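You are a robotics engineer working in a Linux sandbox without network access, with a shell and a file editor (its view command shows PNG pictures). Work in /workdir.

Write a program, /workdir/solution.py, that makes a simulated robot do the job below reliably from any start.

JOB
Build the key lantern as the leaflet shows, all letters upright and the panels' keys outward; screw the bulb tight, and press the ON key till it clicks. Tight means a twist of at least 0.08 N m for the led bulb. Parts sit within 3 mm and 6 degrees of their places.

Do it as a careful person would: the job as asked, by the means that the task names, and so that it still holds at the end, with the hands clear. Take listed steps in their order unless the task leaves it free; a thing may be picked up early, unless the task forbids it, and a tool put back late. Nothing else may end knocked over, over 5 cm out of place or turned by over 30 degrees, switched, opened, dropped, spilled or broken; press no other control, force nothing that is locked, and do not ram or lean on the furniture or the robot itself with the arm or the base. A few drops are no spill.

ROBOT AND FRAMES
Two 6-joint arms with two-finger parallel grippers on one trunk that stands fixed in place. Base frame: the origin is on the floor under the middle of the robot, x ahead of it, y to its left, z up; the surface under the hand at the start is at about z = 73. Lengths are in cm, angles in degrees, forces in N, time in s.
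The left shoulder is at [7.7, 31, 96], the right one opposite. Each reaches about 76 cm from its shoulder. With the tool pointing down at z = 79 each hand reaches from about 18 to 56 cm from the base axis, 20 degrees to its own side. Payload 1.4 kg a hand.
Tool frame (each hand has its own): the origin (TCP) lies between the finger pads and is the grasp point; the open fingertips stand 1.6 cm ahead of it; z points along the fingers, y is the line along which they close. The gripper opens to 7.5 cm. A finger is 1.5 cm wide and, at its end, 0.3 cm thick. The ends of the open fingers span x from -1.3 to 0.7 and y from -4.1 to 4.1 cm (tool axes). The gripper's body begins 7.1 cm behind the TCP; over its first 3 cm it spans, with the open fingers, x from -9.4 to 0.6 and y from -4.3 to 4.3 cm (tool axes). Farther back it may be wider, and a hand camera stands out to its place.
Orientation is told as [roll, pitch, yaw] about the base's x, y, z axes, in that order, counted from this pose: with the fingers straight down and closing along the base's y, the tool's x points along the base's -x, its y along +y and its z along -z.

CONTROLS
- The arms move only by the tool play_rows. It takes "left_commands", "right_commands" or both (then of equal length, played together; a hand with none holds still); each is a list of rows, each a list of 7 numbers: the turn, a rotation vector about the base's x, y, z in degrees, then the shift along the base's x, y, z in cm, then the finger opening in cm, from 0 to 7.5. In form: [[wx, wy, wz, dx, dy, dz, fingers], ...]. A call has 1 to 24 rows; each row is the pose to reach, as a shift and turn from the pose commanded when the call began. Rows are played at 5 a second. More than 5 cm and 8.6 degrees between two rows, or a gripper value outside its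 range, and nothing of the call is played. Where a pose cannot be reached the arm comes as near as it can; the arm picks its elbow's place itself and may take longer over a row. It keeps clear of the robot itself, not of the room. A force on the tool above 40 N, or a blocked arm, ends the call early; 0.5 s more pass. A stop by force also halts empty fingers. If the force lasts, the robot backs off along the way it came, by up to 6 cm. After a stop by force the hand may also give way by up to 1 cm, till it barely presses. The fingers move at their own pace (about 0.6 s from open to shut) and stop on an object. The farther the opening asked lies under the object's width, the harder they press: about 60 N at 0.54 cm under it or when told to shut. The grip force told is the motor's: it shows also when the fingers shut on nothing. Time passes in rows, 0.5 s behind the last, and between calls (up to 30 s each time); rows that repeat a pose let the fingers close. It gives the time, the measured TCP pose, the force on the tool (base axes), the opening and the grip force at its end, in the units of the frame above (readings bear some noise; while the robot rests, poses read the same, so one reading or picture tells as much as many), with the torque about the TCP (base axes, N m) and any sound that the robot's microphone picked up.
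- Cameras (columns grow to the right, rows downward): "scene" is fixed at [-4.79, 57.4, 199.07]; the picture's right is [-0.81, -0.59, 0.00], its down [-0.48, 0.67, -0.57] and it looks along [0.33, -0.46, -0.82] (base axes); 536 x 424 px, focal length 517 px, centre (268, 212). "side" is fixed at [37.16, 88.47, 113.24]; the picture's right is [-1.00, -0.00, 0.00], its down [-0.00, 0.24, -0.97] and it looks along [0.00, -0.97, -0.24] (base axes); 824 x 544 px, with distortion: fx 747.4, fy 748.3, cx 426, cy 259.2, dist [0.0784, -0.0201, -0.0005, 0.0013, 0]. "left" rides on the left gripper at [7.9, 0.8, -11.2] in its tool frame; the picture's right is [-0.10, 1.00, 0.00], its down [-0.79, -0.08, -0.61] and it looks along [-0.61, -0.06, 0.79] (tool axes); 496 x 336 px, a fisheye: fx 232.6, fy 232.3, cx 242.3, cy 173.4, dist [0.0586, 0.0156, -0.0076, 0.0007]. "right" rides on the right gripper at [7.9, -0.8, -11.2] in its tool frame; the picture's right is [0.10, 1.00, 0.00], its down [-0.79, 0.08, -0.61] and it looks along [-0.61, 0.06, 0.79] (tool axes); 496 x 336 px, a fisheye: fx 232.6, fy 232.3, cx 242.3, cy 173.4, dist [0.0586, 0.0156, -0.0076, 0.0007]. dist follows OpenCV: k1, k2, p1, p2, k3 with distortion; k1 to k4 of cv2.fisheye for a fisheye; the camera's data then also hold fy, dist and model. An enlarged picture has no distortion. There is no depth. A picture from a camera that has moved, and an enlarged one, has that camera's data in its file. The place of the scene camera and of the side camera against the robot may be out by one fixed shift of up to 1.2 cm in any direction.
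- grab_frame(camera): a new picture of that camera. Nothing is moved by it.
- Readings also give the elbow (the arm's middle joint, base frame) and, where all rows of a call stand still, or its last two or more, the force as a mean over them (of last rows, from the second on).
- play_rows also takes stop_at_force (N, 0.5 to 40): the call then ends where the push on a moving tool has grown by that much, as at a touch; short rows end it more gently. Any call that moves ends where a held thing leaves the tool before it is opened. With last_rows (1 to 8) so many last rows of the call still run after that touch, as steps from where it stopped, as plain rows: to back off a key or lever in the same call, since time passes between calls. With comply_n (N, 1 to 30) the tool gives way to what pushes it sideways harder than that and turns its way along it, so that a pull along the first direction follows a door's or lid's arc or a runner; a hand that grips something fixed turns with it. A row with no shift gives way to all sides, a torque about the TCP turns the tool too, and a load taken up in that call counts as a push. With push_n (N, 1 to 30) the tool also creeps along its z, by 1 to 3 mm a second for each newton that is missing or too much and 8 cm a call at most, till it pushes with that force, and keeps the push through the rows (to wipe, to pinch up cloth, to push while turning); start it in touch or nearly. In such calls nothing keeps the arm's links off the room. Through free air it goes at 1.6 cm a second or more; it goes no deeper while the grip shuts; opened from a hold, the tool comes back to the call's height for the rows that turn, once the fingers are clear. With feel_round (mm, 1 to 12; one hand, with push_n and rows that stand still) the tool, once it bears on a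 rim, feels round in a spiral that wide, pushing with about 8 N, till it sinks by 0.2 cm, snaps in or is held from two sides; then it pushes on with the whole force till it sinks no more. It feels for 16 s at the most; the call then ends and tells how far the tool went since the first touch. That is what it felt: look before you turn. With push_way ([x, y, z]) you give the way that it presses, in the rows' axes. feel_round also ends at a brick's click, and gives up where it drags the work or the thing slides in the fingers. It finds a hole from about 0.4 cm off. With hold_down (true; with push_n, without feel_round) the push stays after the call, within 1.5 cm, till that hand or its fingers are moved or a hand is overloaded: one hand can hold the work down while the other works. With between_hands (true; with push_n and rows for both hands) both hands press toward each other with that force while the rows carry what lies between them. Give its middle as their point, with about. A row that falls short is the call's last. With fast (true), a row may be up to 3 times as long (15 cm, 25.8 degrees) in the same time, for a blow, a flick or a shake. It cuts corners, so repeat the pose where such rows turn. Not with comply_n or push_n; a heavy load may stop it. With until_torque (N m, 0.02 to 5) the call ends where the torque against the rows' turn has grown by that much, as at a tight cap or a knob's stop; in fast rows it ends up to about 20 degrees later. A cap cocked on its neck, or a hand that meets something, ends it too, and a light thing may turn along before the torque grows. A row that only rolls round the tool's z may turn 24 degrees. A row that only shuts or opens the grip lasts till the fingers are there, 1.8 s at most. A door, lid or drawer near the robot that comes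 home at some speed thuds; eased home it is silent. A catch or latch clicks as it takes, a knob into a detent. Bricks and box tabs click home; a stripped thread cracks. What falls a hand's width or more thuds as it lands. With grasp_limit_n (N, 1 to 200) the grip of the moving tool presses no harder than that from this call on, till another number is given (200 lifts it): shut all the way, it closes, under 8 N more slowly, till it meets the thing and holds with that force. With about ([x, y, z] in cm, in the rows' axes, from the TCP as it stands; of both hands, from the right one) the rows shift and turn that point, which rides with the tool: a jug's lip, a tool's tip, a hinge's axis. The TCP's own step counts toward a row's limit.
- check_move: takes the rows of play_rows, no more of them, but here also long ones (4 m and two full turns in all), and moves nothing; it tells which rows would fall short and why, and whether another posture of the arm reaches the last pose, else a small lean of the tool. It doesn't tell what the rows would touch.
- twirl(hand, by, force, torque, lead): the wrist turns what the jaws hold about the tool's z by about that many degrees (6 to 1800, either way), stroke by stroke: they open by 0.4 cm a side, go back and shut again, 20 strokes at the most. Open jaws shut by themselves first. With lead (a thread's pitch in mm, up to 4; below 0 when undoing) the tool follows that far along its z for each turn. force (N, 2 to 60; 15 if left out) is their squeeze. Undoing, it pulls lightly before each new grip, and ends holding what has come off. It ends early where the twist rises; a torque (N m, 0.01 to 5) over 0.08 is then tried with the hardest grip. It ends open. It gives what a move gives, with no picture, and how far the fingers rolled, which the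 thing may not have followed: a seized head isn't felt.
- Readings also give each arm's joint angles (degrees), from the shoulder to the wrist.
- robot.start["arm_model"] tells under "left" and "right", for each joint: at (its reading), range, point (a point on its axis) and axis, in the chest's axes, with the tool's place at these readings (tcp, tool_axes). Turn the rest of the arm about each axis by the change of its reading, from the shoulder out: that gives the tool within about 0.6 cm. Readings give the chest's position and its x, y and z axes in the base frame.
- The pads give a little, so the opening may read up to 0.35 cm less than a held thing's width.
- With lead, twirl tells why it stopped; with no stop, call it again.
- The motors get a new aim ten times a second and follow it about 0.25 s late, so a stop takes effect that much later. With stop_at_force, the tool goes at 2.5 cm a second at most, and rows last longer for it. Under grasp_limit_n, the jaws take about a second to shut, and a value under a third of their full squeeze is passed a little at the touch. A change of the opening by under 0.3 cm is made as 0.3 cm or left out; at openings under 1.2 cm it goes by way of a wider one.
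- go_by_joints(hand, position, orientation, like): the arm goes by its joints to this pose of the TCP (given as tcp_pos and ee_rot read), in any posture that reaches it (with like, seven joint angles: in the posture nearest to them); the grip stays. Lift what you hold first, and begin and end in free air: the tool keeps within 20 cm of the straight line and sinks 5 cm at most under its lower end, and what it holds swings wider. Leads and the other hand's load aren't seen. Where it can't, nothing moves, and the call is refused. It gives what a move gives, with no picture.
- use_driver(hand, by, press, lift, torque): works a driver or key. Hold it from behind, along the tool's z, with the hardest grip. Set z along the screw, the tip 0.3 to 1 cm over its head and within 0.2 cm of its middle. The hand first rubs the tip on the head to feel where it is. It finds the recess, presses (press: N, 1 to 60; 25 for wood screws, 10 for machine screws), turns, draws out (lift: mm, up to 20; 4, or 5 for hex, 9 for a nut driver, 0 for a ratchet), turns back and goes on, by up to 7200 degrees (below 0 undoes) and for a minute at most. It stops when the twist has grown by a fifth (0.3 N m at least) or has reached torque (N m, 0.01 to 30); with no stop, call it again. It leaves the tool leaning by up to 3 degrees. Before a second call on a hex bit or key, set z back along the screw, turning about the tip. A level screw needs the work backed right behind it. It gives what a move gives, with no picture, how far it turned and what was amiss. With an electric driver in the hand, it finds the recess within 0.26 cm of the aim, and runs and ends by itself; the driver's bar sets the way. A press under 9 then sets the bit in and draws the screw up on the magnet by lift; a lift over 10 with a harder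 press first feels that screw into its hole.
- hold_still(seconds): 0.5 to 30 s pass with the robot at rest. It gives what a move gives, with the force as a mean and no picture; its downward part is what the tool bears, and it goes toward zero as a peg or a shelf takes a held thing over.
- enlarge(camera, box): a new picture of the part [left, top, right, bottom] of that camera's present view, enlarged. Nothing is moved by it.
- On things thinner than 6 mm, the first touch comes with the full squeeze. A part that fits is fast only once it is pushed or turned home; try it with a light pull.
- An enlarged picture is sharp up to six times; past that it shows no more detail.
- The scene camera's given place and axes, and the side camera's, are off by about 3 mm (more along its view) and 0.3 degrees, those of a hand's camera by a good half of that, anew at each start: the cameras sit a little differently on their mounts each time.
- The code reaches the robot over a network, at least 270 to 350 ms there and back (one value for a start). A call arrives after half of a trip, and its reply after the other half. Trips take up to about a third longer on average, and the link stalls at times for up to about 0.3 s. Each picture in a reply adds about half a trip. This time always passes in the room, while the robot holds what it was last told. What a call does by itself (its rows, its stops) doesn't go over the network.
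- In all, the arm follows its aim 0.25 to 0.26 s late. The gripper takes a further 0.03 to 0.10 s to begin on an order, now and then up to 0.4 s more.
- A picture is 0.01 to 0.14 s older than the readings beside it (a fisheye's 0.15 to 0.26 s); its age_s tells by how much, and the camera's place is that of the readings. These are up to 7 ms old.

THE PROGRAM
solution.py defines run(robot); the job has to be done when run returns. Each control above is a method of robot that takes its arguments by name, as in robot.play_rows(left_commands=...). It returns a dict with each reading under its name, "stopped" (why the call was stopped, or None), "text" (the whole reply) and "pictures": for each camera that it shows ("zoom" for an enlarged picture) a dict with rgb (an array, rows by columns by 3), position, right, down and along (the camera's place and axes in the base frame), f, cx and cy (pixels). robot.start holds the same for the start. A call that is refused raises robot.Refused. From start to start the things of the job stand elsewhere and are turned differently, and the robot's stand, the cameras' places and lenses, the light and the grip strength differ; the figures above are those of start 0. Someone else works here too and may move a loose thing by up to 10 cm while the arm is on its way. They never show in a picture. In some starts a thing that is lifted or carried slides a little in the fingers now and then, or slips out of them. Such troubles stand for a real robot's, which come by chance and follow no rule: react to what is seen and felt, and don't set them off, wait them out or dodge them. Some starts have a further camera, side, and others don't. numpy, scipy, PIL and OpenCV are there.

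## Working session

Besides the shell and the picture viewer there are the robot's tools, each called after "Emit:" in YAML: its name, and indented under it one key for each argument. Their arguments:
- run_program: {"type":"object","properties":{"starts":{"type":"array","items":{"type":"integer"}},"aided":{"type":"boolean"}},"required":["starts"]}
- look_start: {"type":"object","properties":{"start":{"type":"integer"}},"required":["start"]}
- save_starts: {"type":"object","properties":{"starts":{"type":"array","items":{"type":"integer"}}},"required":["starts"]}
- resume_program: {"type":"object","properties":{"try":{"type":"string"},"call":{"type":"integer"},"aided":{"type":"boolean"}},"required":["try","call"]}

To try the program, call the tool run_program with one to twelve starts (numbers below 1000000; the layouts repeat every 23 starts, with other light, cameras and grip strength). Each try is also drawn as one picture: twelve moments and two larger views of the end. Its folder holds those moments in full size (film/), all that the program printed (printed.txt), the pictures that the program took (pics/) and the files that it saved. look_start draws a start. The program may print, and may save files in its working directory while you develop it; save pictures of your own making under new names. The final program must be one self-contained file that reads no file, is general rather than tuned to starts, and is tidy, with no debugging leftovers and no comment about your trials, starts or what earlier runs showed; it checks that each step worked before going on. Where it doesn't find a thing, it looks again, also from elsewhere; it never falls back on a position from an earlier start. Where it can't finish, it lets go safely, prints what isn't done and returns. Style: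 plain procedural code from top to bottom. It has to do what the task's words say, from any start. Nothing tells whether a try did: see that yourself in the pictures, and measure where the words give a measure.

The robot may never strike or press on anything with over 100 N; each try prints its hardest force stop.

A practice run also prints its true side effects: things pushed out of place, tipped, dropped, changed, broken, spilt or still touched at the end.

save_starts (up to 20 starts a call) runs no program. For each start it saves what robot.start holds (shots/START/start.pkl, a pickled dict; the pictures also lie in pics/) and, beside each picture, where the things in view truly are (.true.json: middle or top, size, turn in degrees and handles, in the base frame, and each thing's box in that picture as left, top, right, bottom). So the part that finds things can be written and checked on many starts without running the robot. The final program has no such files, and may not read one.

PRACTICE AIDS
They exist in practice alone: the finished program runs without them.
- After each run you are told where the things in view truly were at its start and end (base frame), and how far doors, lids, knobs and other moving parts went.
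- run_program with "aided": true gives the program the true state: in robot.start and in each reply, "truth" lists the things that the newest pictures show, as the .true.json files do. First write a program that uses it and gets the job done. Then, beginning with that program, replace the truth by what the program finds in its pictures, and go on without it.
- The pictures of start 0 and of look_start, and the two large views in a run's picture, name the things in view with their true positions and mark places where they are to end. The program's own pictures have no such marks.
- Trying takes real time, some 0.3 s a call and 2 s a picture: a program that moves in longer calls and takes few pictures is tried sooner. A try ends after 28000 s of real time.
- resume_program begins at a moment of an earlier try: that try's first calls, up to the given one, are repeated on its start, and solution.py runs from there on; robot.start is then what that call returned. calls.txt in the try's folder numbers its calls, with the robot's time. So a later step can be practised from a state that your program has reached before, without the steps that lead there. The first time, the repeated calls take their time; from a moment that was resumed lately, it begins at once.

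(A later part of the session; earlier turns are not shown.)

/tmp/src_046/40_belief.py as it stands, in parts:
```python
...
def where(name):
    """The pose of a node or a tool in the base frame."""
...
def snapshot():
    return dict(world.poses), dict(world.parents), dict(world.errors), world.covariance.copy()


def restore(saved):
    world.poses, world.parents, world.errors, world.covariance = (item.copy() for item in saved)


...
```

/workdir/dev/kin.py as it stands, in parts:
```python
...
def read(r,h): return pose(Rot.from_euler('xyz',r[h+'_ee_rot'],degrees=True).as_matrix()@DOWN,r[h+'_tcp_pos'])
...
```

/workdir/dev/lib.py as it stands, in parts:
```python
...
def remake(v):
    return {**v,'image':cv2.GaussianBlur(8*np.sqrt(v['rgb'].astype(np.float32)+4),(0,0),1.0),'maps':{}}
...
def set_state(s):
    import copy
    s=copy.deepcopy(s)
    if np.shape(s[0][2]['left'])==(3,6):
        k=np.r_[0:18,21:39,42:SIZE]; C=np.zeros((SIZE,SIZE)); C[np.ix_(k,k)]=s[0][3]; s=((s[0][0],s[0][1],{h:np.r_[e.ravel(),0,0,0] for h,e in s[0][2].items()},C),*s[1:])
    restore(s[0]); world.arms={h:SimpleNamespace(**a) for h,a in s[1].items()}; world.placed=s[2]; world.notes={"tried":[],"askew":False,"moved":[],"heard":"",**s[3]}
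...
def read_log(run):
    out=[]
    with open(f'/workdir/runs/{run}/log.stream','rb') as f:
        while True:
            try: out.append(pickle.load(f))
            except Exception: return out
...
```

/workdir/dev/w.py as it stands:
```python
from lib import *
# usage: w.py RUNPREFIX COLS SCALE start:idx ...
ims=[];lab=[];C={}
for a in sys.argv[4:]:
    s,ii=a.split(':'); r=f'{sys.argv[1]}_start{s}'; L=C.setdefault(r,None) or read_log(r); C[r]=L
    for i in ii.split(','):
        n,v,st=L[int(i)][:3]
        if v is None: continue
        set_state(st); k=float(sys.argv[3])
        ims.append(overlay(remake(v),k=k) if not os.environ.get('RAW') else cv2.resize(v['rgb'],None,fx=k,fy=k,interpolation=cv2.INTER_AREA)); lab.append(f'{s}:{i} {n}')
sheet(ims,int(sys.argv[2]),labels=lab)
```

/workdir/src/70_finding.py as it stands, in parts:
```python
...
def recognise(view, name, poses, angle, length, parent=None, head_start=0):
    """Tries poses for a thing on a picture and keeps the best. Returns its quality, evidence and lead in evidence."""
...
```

View /workdir/m.png

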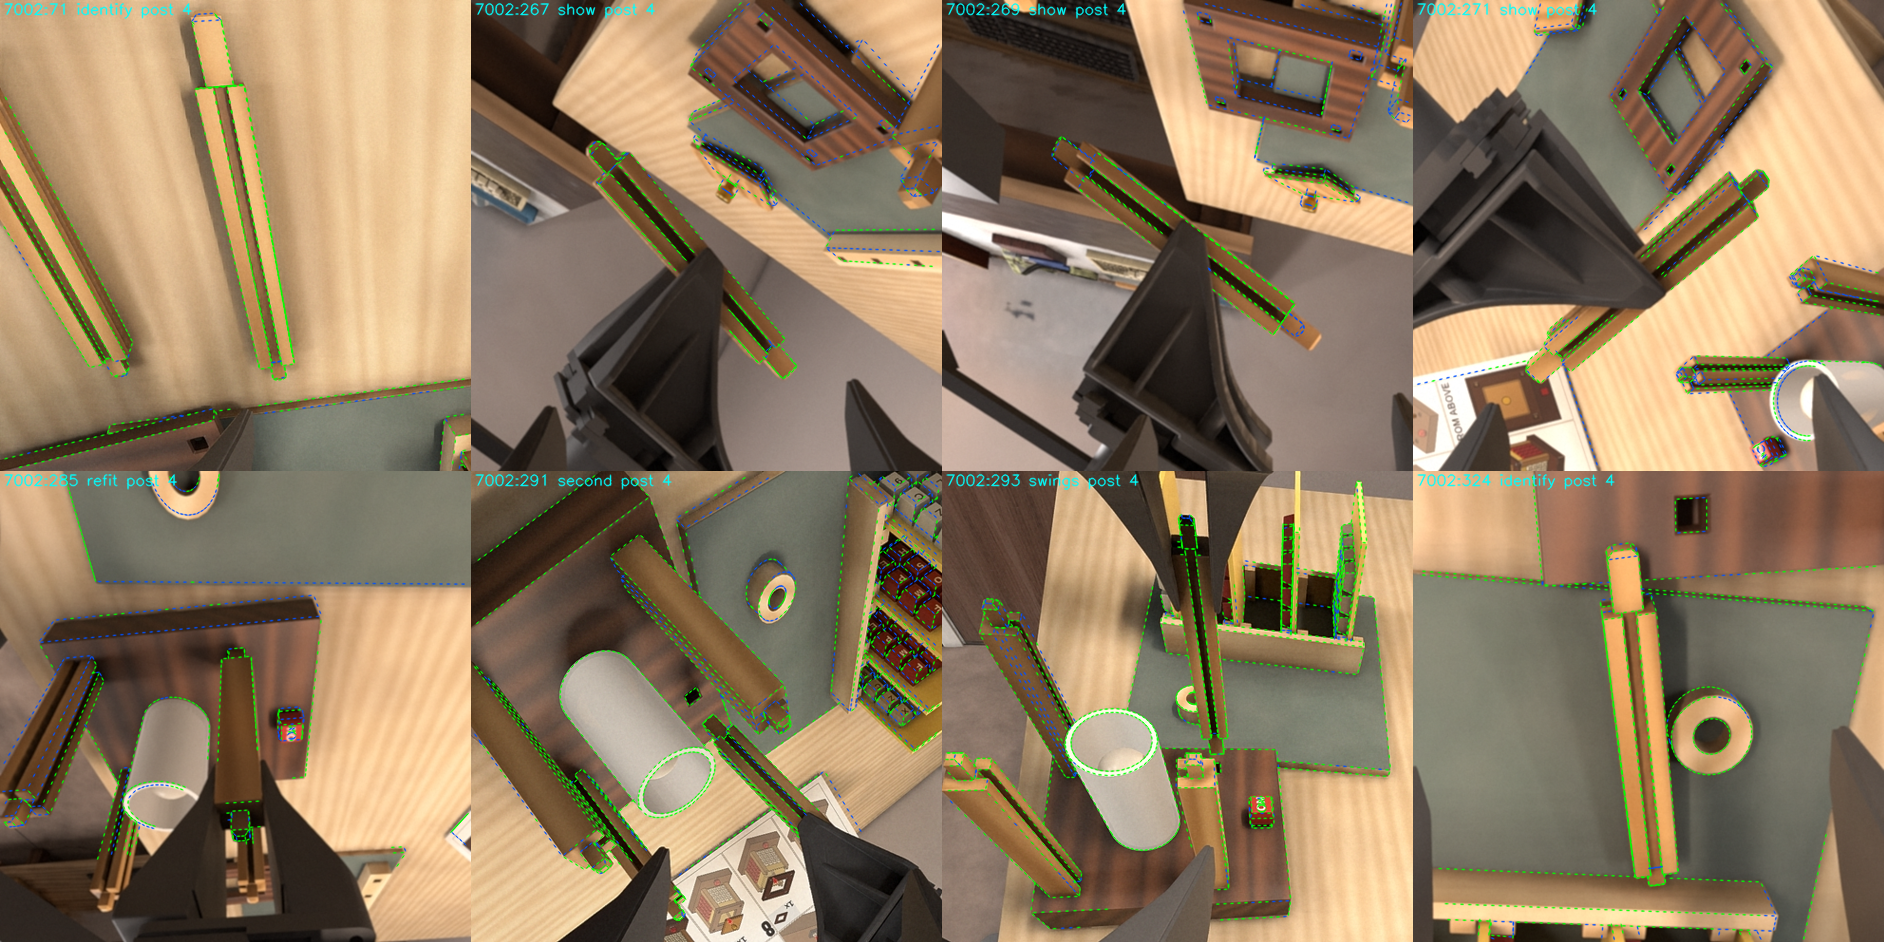

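```bash
cd /workdir/dev; cat > z.py <<'E'
from lib import *
import glob
for d in sorted(glob.glob('/workdir/runs/0[45]*_start*')):
    if not os.path.exists(d+'/log.txt'): continue
    T=open(d+'/log.txt').read().splitlines()
    idx=[int(l.split()[0]) for l in T if ' show post' in l]
    if not idx: continue
    r=d.split('/')[-1]; L=read_log(r)
    for i in idx:
        n,v,st=L[i][:3]; name=n.split('show ')[1]
        j=max(k for k in range(i) if L[k][0]=='closed '+name); k=min(k for k in range(j,i) if L[k][0]=='refit '+name)
        set_state(L[k][2]); P0=world.poses[name]
        set_state(st); v=remake(v); hand=world.parents[name]; same=P0[:3,2]@world.poses[name][:3,2]
        base=where(name)@LIKENESSES['post'][0 if same>0 else 7]; sv=snapshot(); ev=[]
        for Q in LIKENESSES['post']:
            restore(sv); ev.append(recognise(v,name,[base@Q],4,.4,hand)[1])
        ev=np.array(ev); print(r,i,name,'kept' if same>0 else 'FLIPPED',ev.round().astype(int),'lead of prior %.1f'%(ev[:4].max()-ev[4:].max()),(ev[:4]-ev[[7,6,5,4]]).round())
E
OMP_NUM_THREADS=1 python3 z.py; cd ..; grep -E "identify plinth|site|sunk post|left post" runs/050_start7002/log.txt | head -30 | cut -c1-140
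```

```text
043_start401 223 post 2 kept [24 24 16 25 13 10 20 29] lead of prior -3.9 [-5.  4.  6. 13.]
043_start402 207 post 3 kept [18  7  2 12  3 -8 -2  7] lead of prior 10.7 [11. 10. 11.  9.]
044_start413 211 post 2 FLIPPED [22 14 -2  6 -2  7 12 16] lead of prior 5.9 [ 6.  2. -9.  8.]
044_start413 213 post 2 kept [24  8  1 20 10 -6  2 17] lead of prior 7.2 [ 7.  6.  7. 10.]
044_start415 263 post 4 kept [ 21   9   2  14   6 -20   0  13] lead of prior 8.9 [ 9.  9. 22.  8.]
044_start420 175 post 1 kept [43 31 18 34 23  9 19 33] lead of prior 9.8 [10. 12.  9. 11.]
050_start7000 173 post 1 kept [53 32 24 45 33 17 13 30] lead of prior 19.7 [23. 19.  7. 12.]
050_start7002 240 post 3 kept [42 35 16 22 16 14 25 33] lead of prior 9.5 [10.  9.  2.  7.]
050_start7002 267 post 4 kept [26 16 24 33 25 17  8 20] lead of prior 7.4 [6. 8. 7. 7.]
050_start7002 269 post 4 FLIPPED [33 26 20 28 22 12 19 30] lead of prior 3.1 [3. 7. 8. 6.]
050_start7002 271 post 4 kept [24 14 10 15  7  6  7 13] lead of prior 11.6 [12.  7.  4.  7.]
050_start7002 335 post 4 kept [16  4  6 15 13 -7 -7  5] lead of prior 3.4 [11. 11. 12.  2.]
050_start7002 337 post 4 kept [18 14  5 10 -1 -5  3  8] lead of prior 10.2 [10. 11. 10. 10.]
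050_start7003 244 post 4 kept [27 19 13 21  8 -1  3 15] lead of prior 12.2 [12. 16. 14. 13.]
050_start7004 167 post 1 kept [34 22 18 28 17  7 12 23] lead of prior 10.2 [10. 10. 12. 11.]
050_start7004 169 post 1 kept [28 21 16 22 12  1 10 17] lead of prior 10.6 [11. 11. 15. 10.]
050_start7005 238 post 2 kept [24 20 10 15 12 22 40 31] lead of prior -16.0 [ -7. -20. -12.   3.]
050_start7005 267 post 3 kept [20 10  6 17  9 -2 -1 15] lead of prior 4.6 [ 5. 10.  9.  8.]
050_start7005 269 post 3 kept [  9  11  -2   1 -10  -5   3   1] lead of prior 8.4 [ 8.  8.  3. 11.]
050_start7005 271 post 3 kept [28 23  7 10 -4 -7 14 15] lead of prior 12.9 [13.  9. 15. 14.]
  1 c6 t=8 identify plinth [ 0.88 69.98  0.  ]
 21 c38 t=76 identify plinth [ 0.8  55.86  0.  ]
 33 c61 t=127 site  [  39.78    0.23   88.37  234.7  1102.7 ]
 43 c86 t=186 identify plinth [ 0.75 52.89  0.  ]
191 c367 t=740 sunk post 1 [-0.01 -0.    0.02 -0.04  0.13  0.09]
193 c371 t=745 left post 1 [ 0.01 -0.03  0.   -0.12  0.15  0.05]
228 c412 t=818 sunk post 2 [-0.06  0.05  0.07  0.03  0.26  0.15]
230 c416 t=823 left post 2 [-0.   -0.01  0.03 -0.08  0.17  0.07]
248 c446 t=893 left post 3 [  6.25  -5.53   9.6   52.66  14.23 155.55]
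256 c457 t=916 sunk post 3 [ 0.11  0.1   0.04  0.31 -0.31  0.13]
258 c461 t=921 left post 3 [ 0.14 -0.05  0.31 -0.08  0.29 -0.25]
279 c502 t=1023 left post 4 [-5.83 -7.06 15.18  7.32 51.96 94.16]
287 c515 t=1046 sunk post 4 [-0.11  0.15 -0.6   0.38  0.17 -0.1 ]
302 c536 t=1088 sunk post 4 [-0.16  0.1  -0.55  0.39  0.    0.04]
309 c547 t=1104 sunk post 4 [-0.27  0.32 -0.6   0.5   0.33 -0.08]
319 c561 t=1143 identify plinth [ 0.61 78.28  0.  ]
320 c565 t=1155 identify plinth [ 0.6  81.93  0.  ]
321 c567 t=1160 identify plinth [  0.7  109.02   0.  ]
345 c621 t=1285 left post 4 [  -0.63   16.69   15.71   33.54  -15.07 -109.8 ]
353 c633 t=1309 sunk post 4 [ 0.24  0.07 -0.06 -0.08  0.   -0.19]
355 c637 t=1314 left post 4 [ 0.09  0.04 -0.05 -0.01  0.16 -0.57]
465 c758 t=1565 identify plinth [  0.77 152.73   0.  ]
567 c865 t=1787 identify plinth [  0.75 156.97   0.  ]
670 c979 t=2020 identify plinth [  0.71 133.33   0.  ]
671 c981 t=2025 identify plinth [  0.74 144.07   0.  ]
771 c1091 t=2240 identify plinth [  0.72 134.46   0.  ]
772 c1093 t=2245 identify plinth [  0.75 150.51   0.  ]
869 c1196 t=2454 identify plinth [  0.74 152.91   0.  ]
968 c1303 t=2664 identify plinth [  0.72 134.45   0.  ]
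1071 c1414 t=2888 identify plinth [  0.76 157.06   0.  ]
```

```bash
cd /workdir/dev; cat > z.py <<'E'
from lib import *
import glob
for d in sorted(glob.glob('/workdir/runs/0[45]*_start*')):
    if not os.path.exists(d+'/log.txt'): continue
    T=open(d+'/log.txt').read().splitlines()
    idx=[int(l.split()[0]) for l in T if ' show post' in l]
    if not idx: continue
    r=d.split('/')[-1]; L=read_log(r)
    for i in idx:
        n,v,st=L[i][:3]; name=n.split('show ')[1]
        j=max(k for k in range(i) if L[k][0]=='closed '+name); k=min(k for k in range(j,i) if L[k][0]=='refit '+name)
        set_state(L[k][2]); P0=world.poses[name]
        set_state(st); v=remake(v); hand=world.parents[name]; sv=snapshot(); out=[]
        for rep in range(3):
            restore(sv); recognise(v,name,where(name)@LIKENESSES['post'],4,.4,hand); s2=snapshot(); o=[]
            for a,l in ((1,.1),(1,.25),(2,.3)):
                restore(s2); lead=recognise(v,name,where(name)@LIKENESSES['post'][[0,7]],a,l,hand)[2]
                o.append(lead*np.sign(P0[:3,2]@world.poses[name][:3,2]))
            out.append(o)
        print(r,i,name,*np.round(out).astype(int).T)
E
OMP_NUM_THREADS=1 python3 z.py;  python3 w.py 050 4 0.95 7002:43,258,311,319,320,321,354,465
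```

```text
043_start401 223 post 2 [3 5 3] [3 3 3] [3 3 3]
043_start402 207 post 3 [10 10 10] [10 10 10] [10 11 10]
044_start413 211 post 2 [2 1 1] [2 1 0] [9 6 1]
044_start413 213 post 2 [7 7 7] [7 7 7] [ 7 11  7]
044_start415 263 post 4 [8 8 8] [8 8 8] [9 9 9]
044_start420 175 post 1 [10 10  9] [10 10 10] [10 10 10]
050_start7000 173 post 1 [15 14 14] [10 14 14] [15 25 13]
050_start7002 240 post 3 [7 8 8] [8 8 8] [9 8 7]
050_start7002 267 post 4 [ 7 11  7] [7 7 8] [7 7 6]
050_start7002 269 post 4 [6 6 4] [5 4 5] [4 6 4]
050_start7002 271 post 4 [10 10 10] [10 11 11] [ 9 10 11]
050_start7002 335 post 4 [5 5 5] [ 3  6 11] [11  6  8]
050_start7002 337 post 4 [10 10  9] [ 9 10  9] [10 10 10]
050_start7003 244 post 4 [10 10 10] [10 10 10] [9 9 9]
050_start7004 167 post 1 [10 10 11] [10 10 11] [10 10 10]
050_start7004 169 post 1 [10 10 10] [10 10 11] [10 11 10]
050_start7005 238 post 2 [1 1 1] [1 1 1] [2 1 1]
050_start7005 267 post 3 [10  9  8] [14 11  8] [11  8  9]
050_start7005 269 post 3 [16 12  9] [16 12 11] [13 15 11]
050_start7005 271 post 3 [14 13 10] [13 13 12] [10 13 10]
```

View /workdir/m.png

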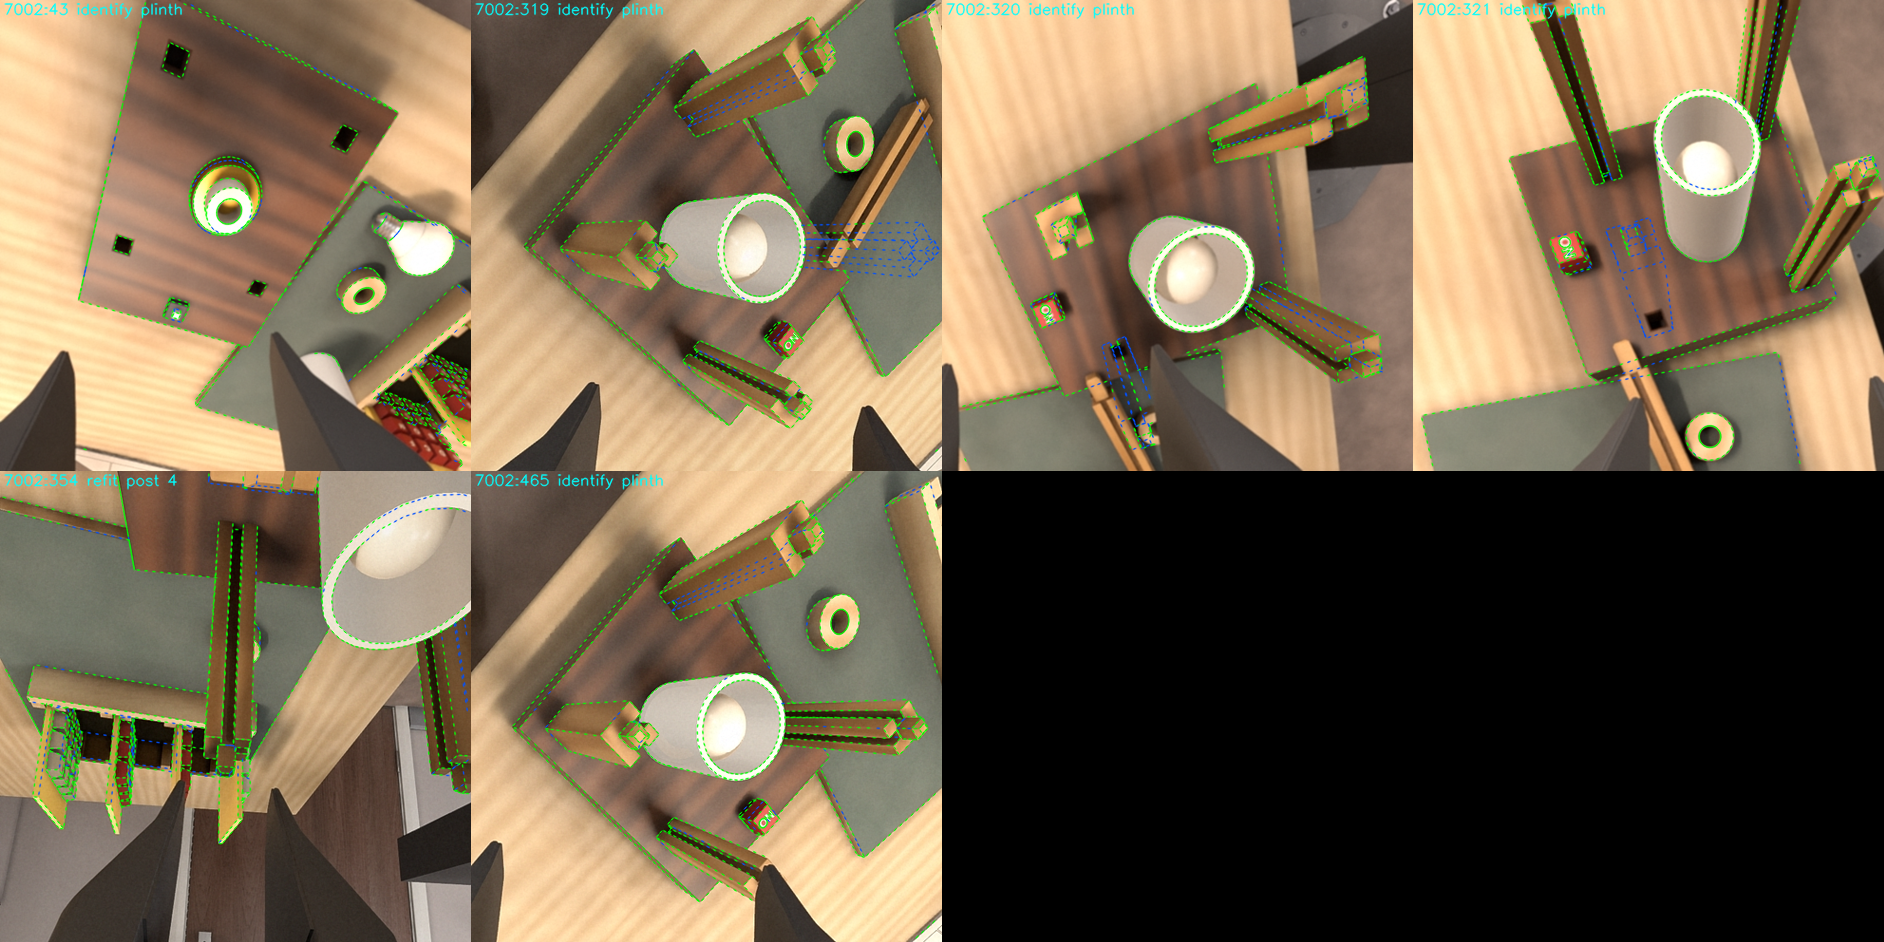

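```bash
cd /workdir; ls; wc -l src/*
```

```text
all.txt
dev
drops.txt
m.png
m1.png
m2.png
pics
resume.txt
runs
shots
solution.py
solution_040.py
solution_046.py
src
start0
    97 src/10_geometry.py
   217 src/20_shapes.py
    77 src/30_kinematics.py
   134 src/40_belief.py
   350 src/50_motion.py
   286 src/60_vision.py
   399 src/70_finding.py
   376 src/80_planning.py
   464 src/90_skills.py
   149 src/95_job.py
  2549 total
```

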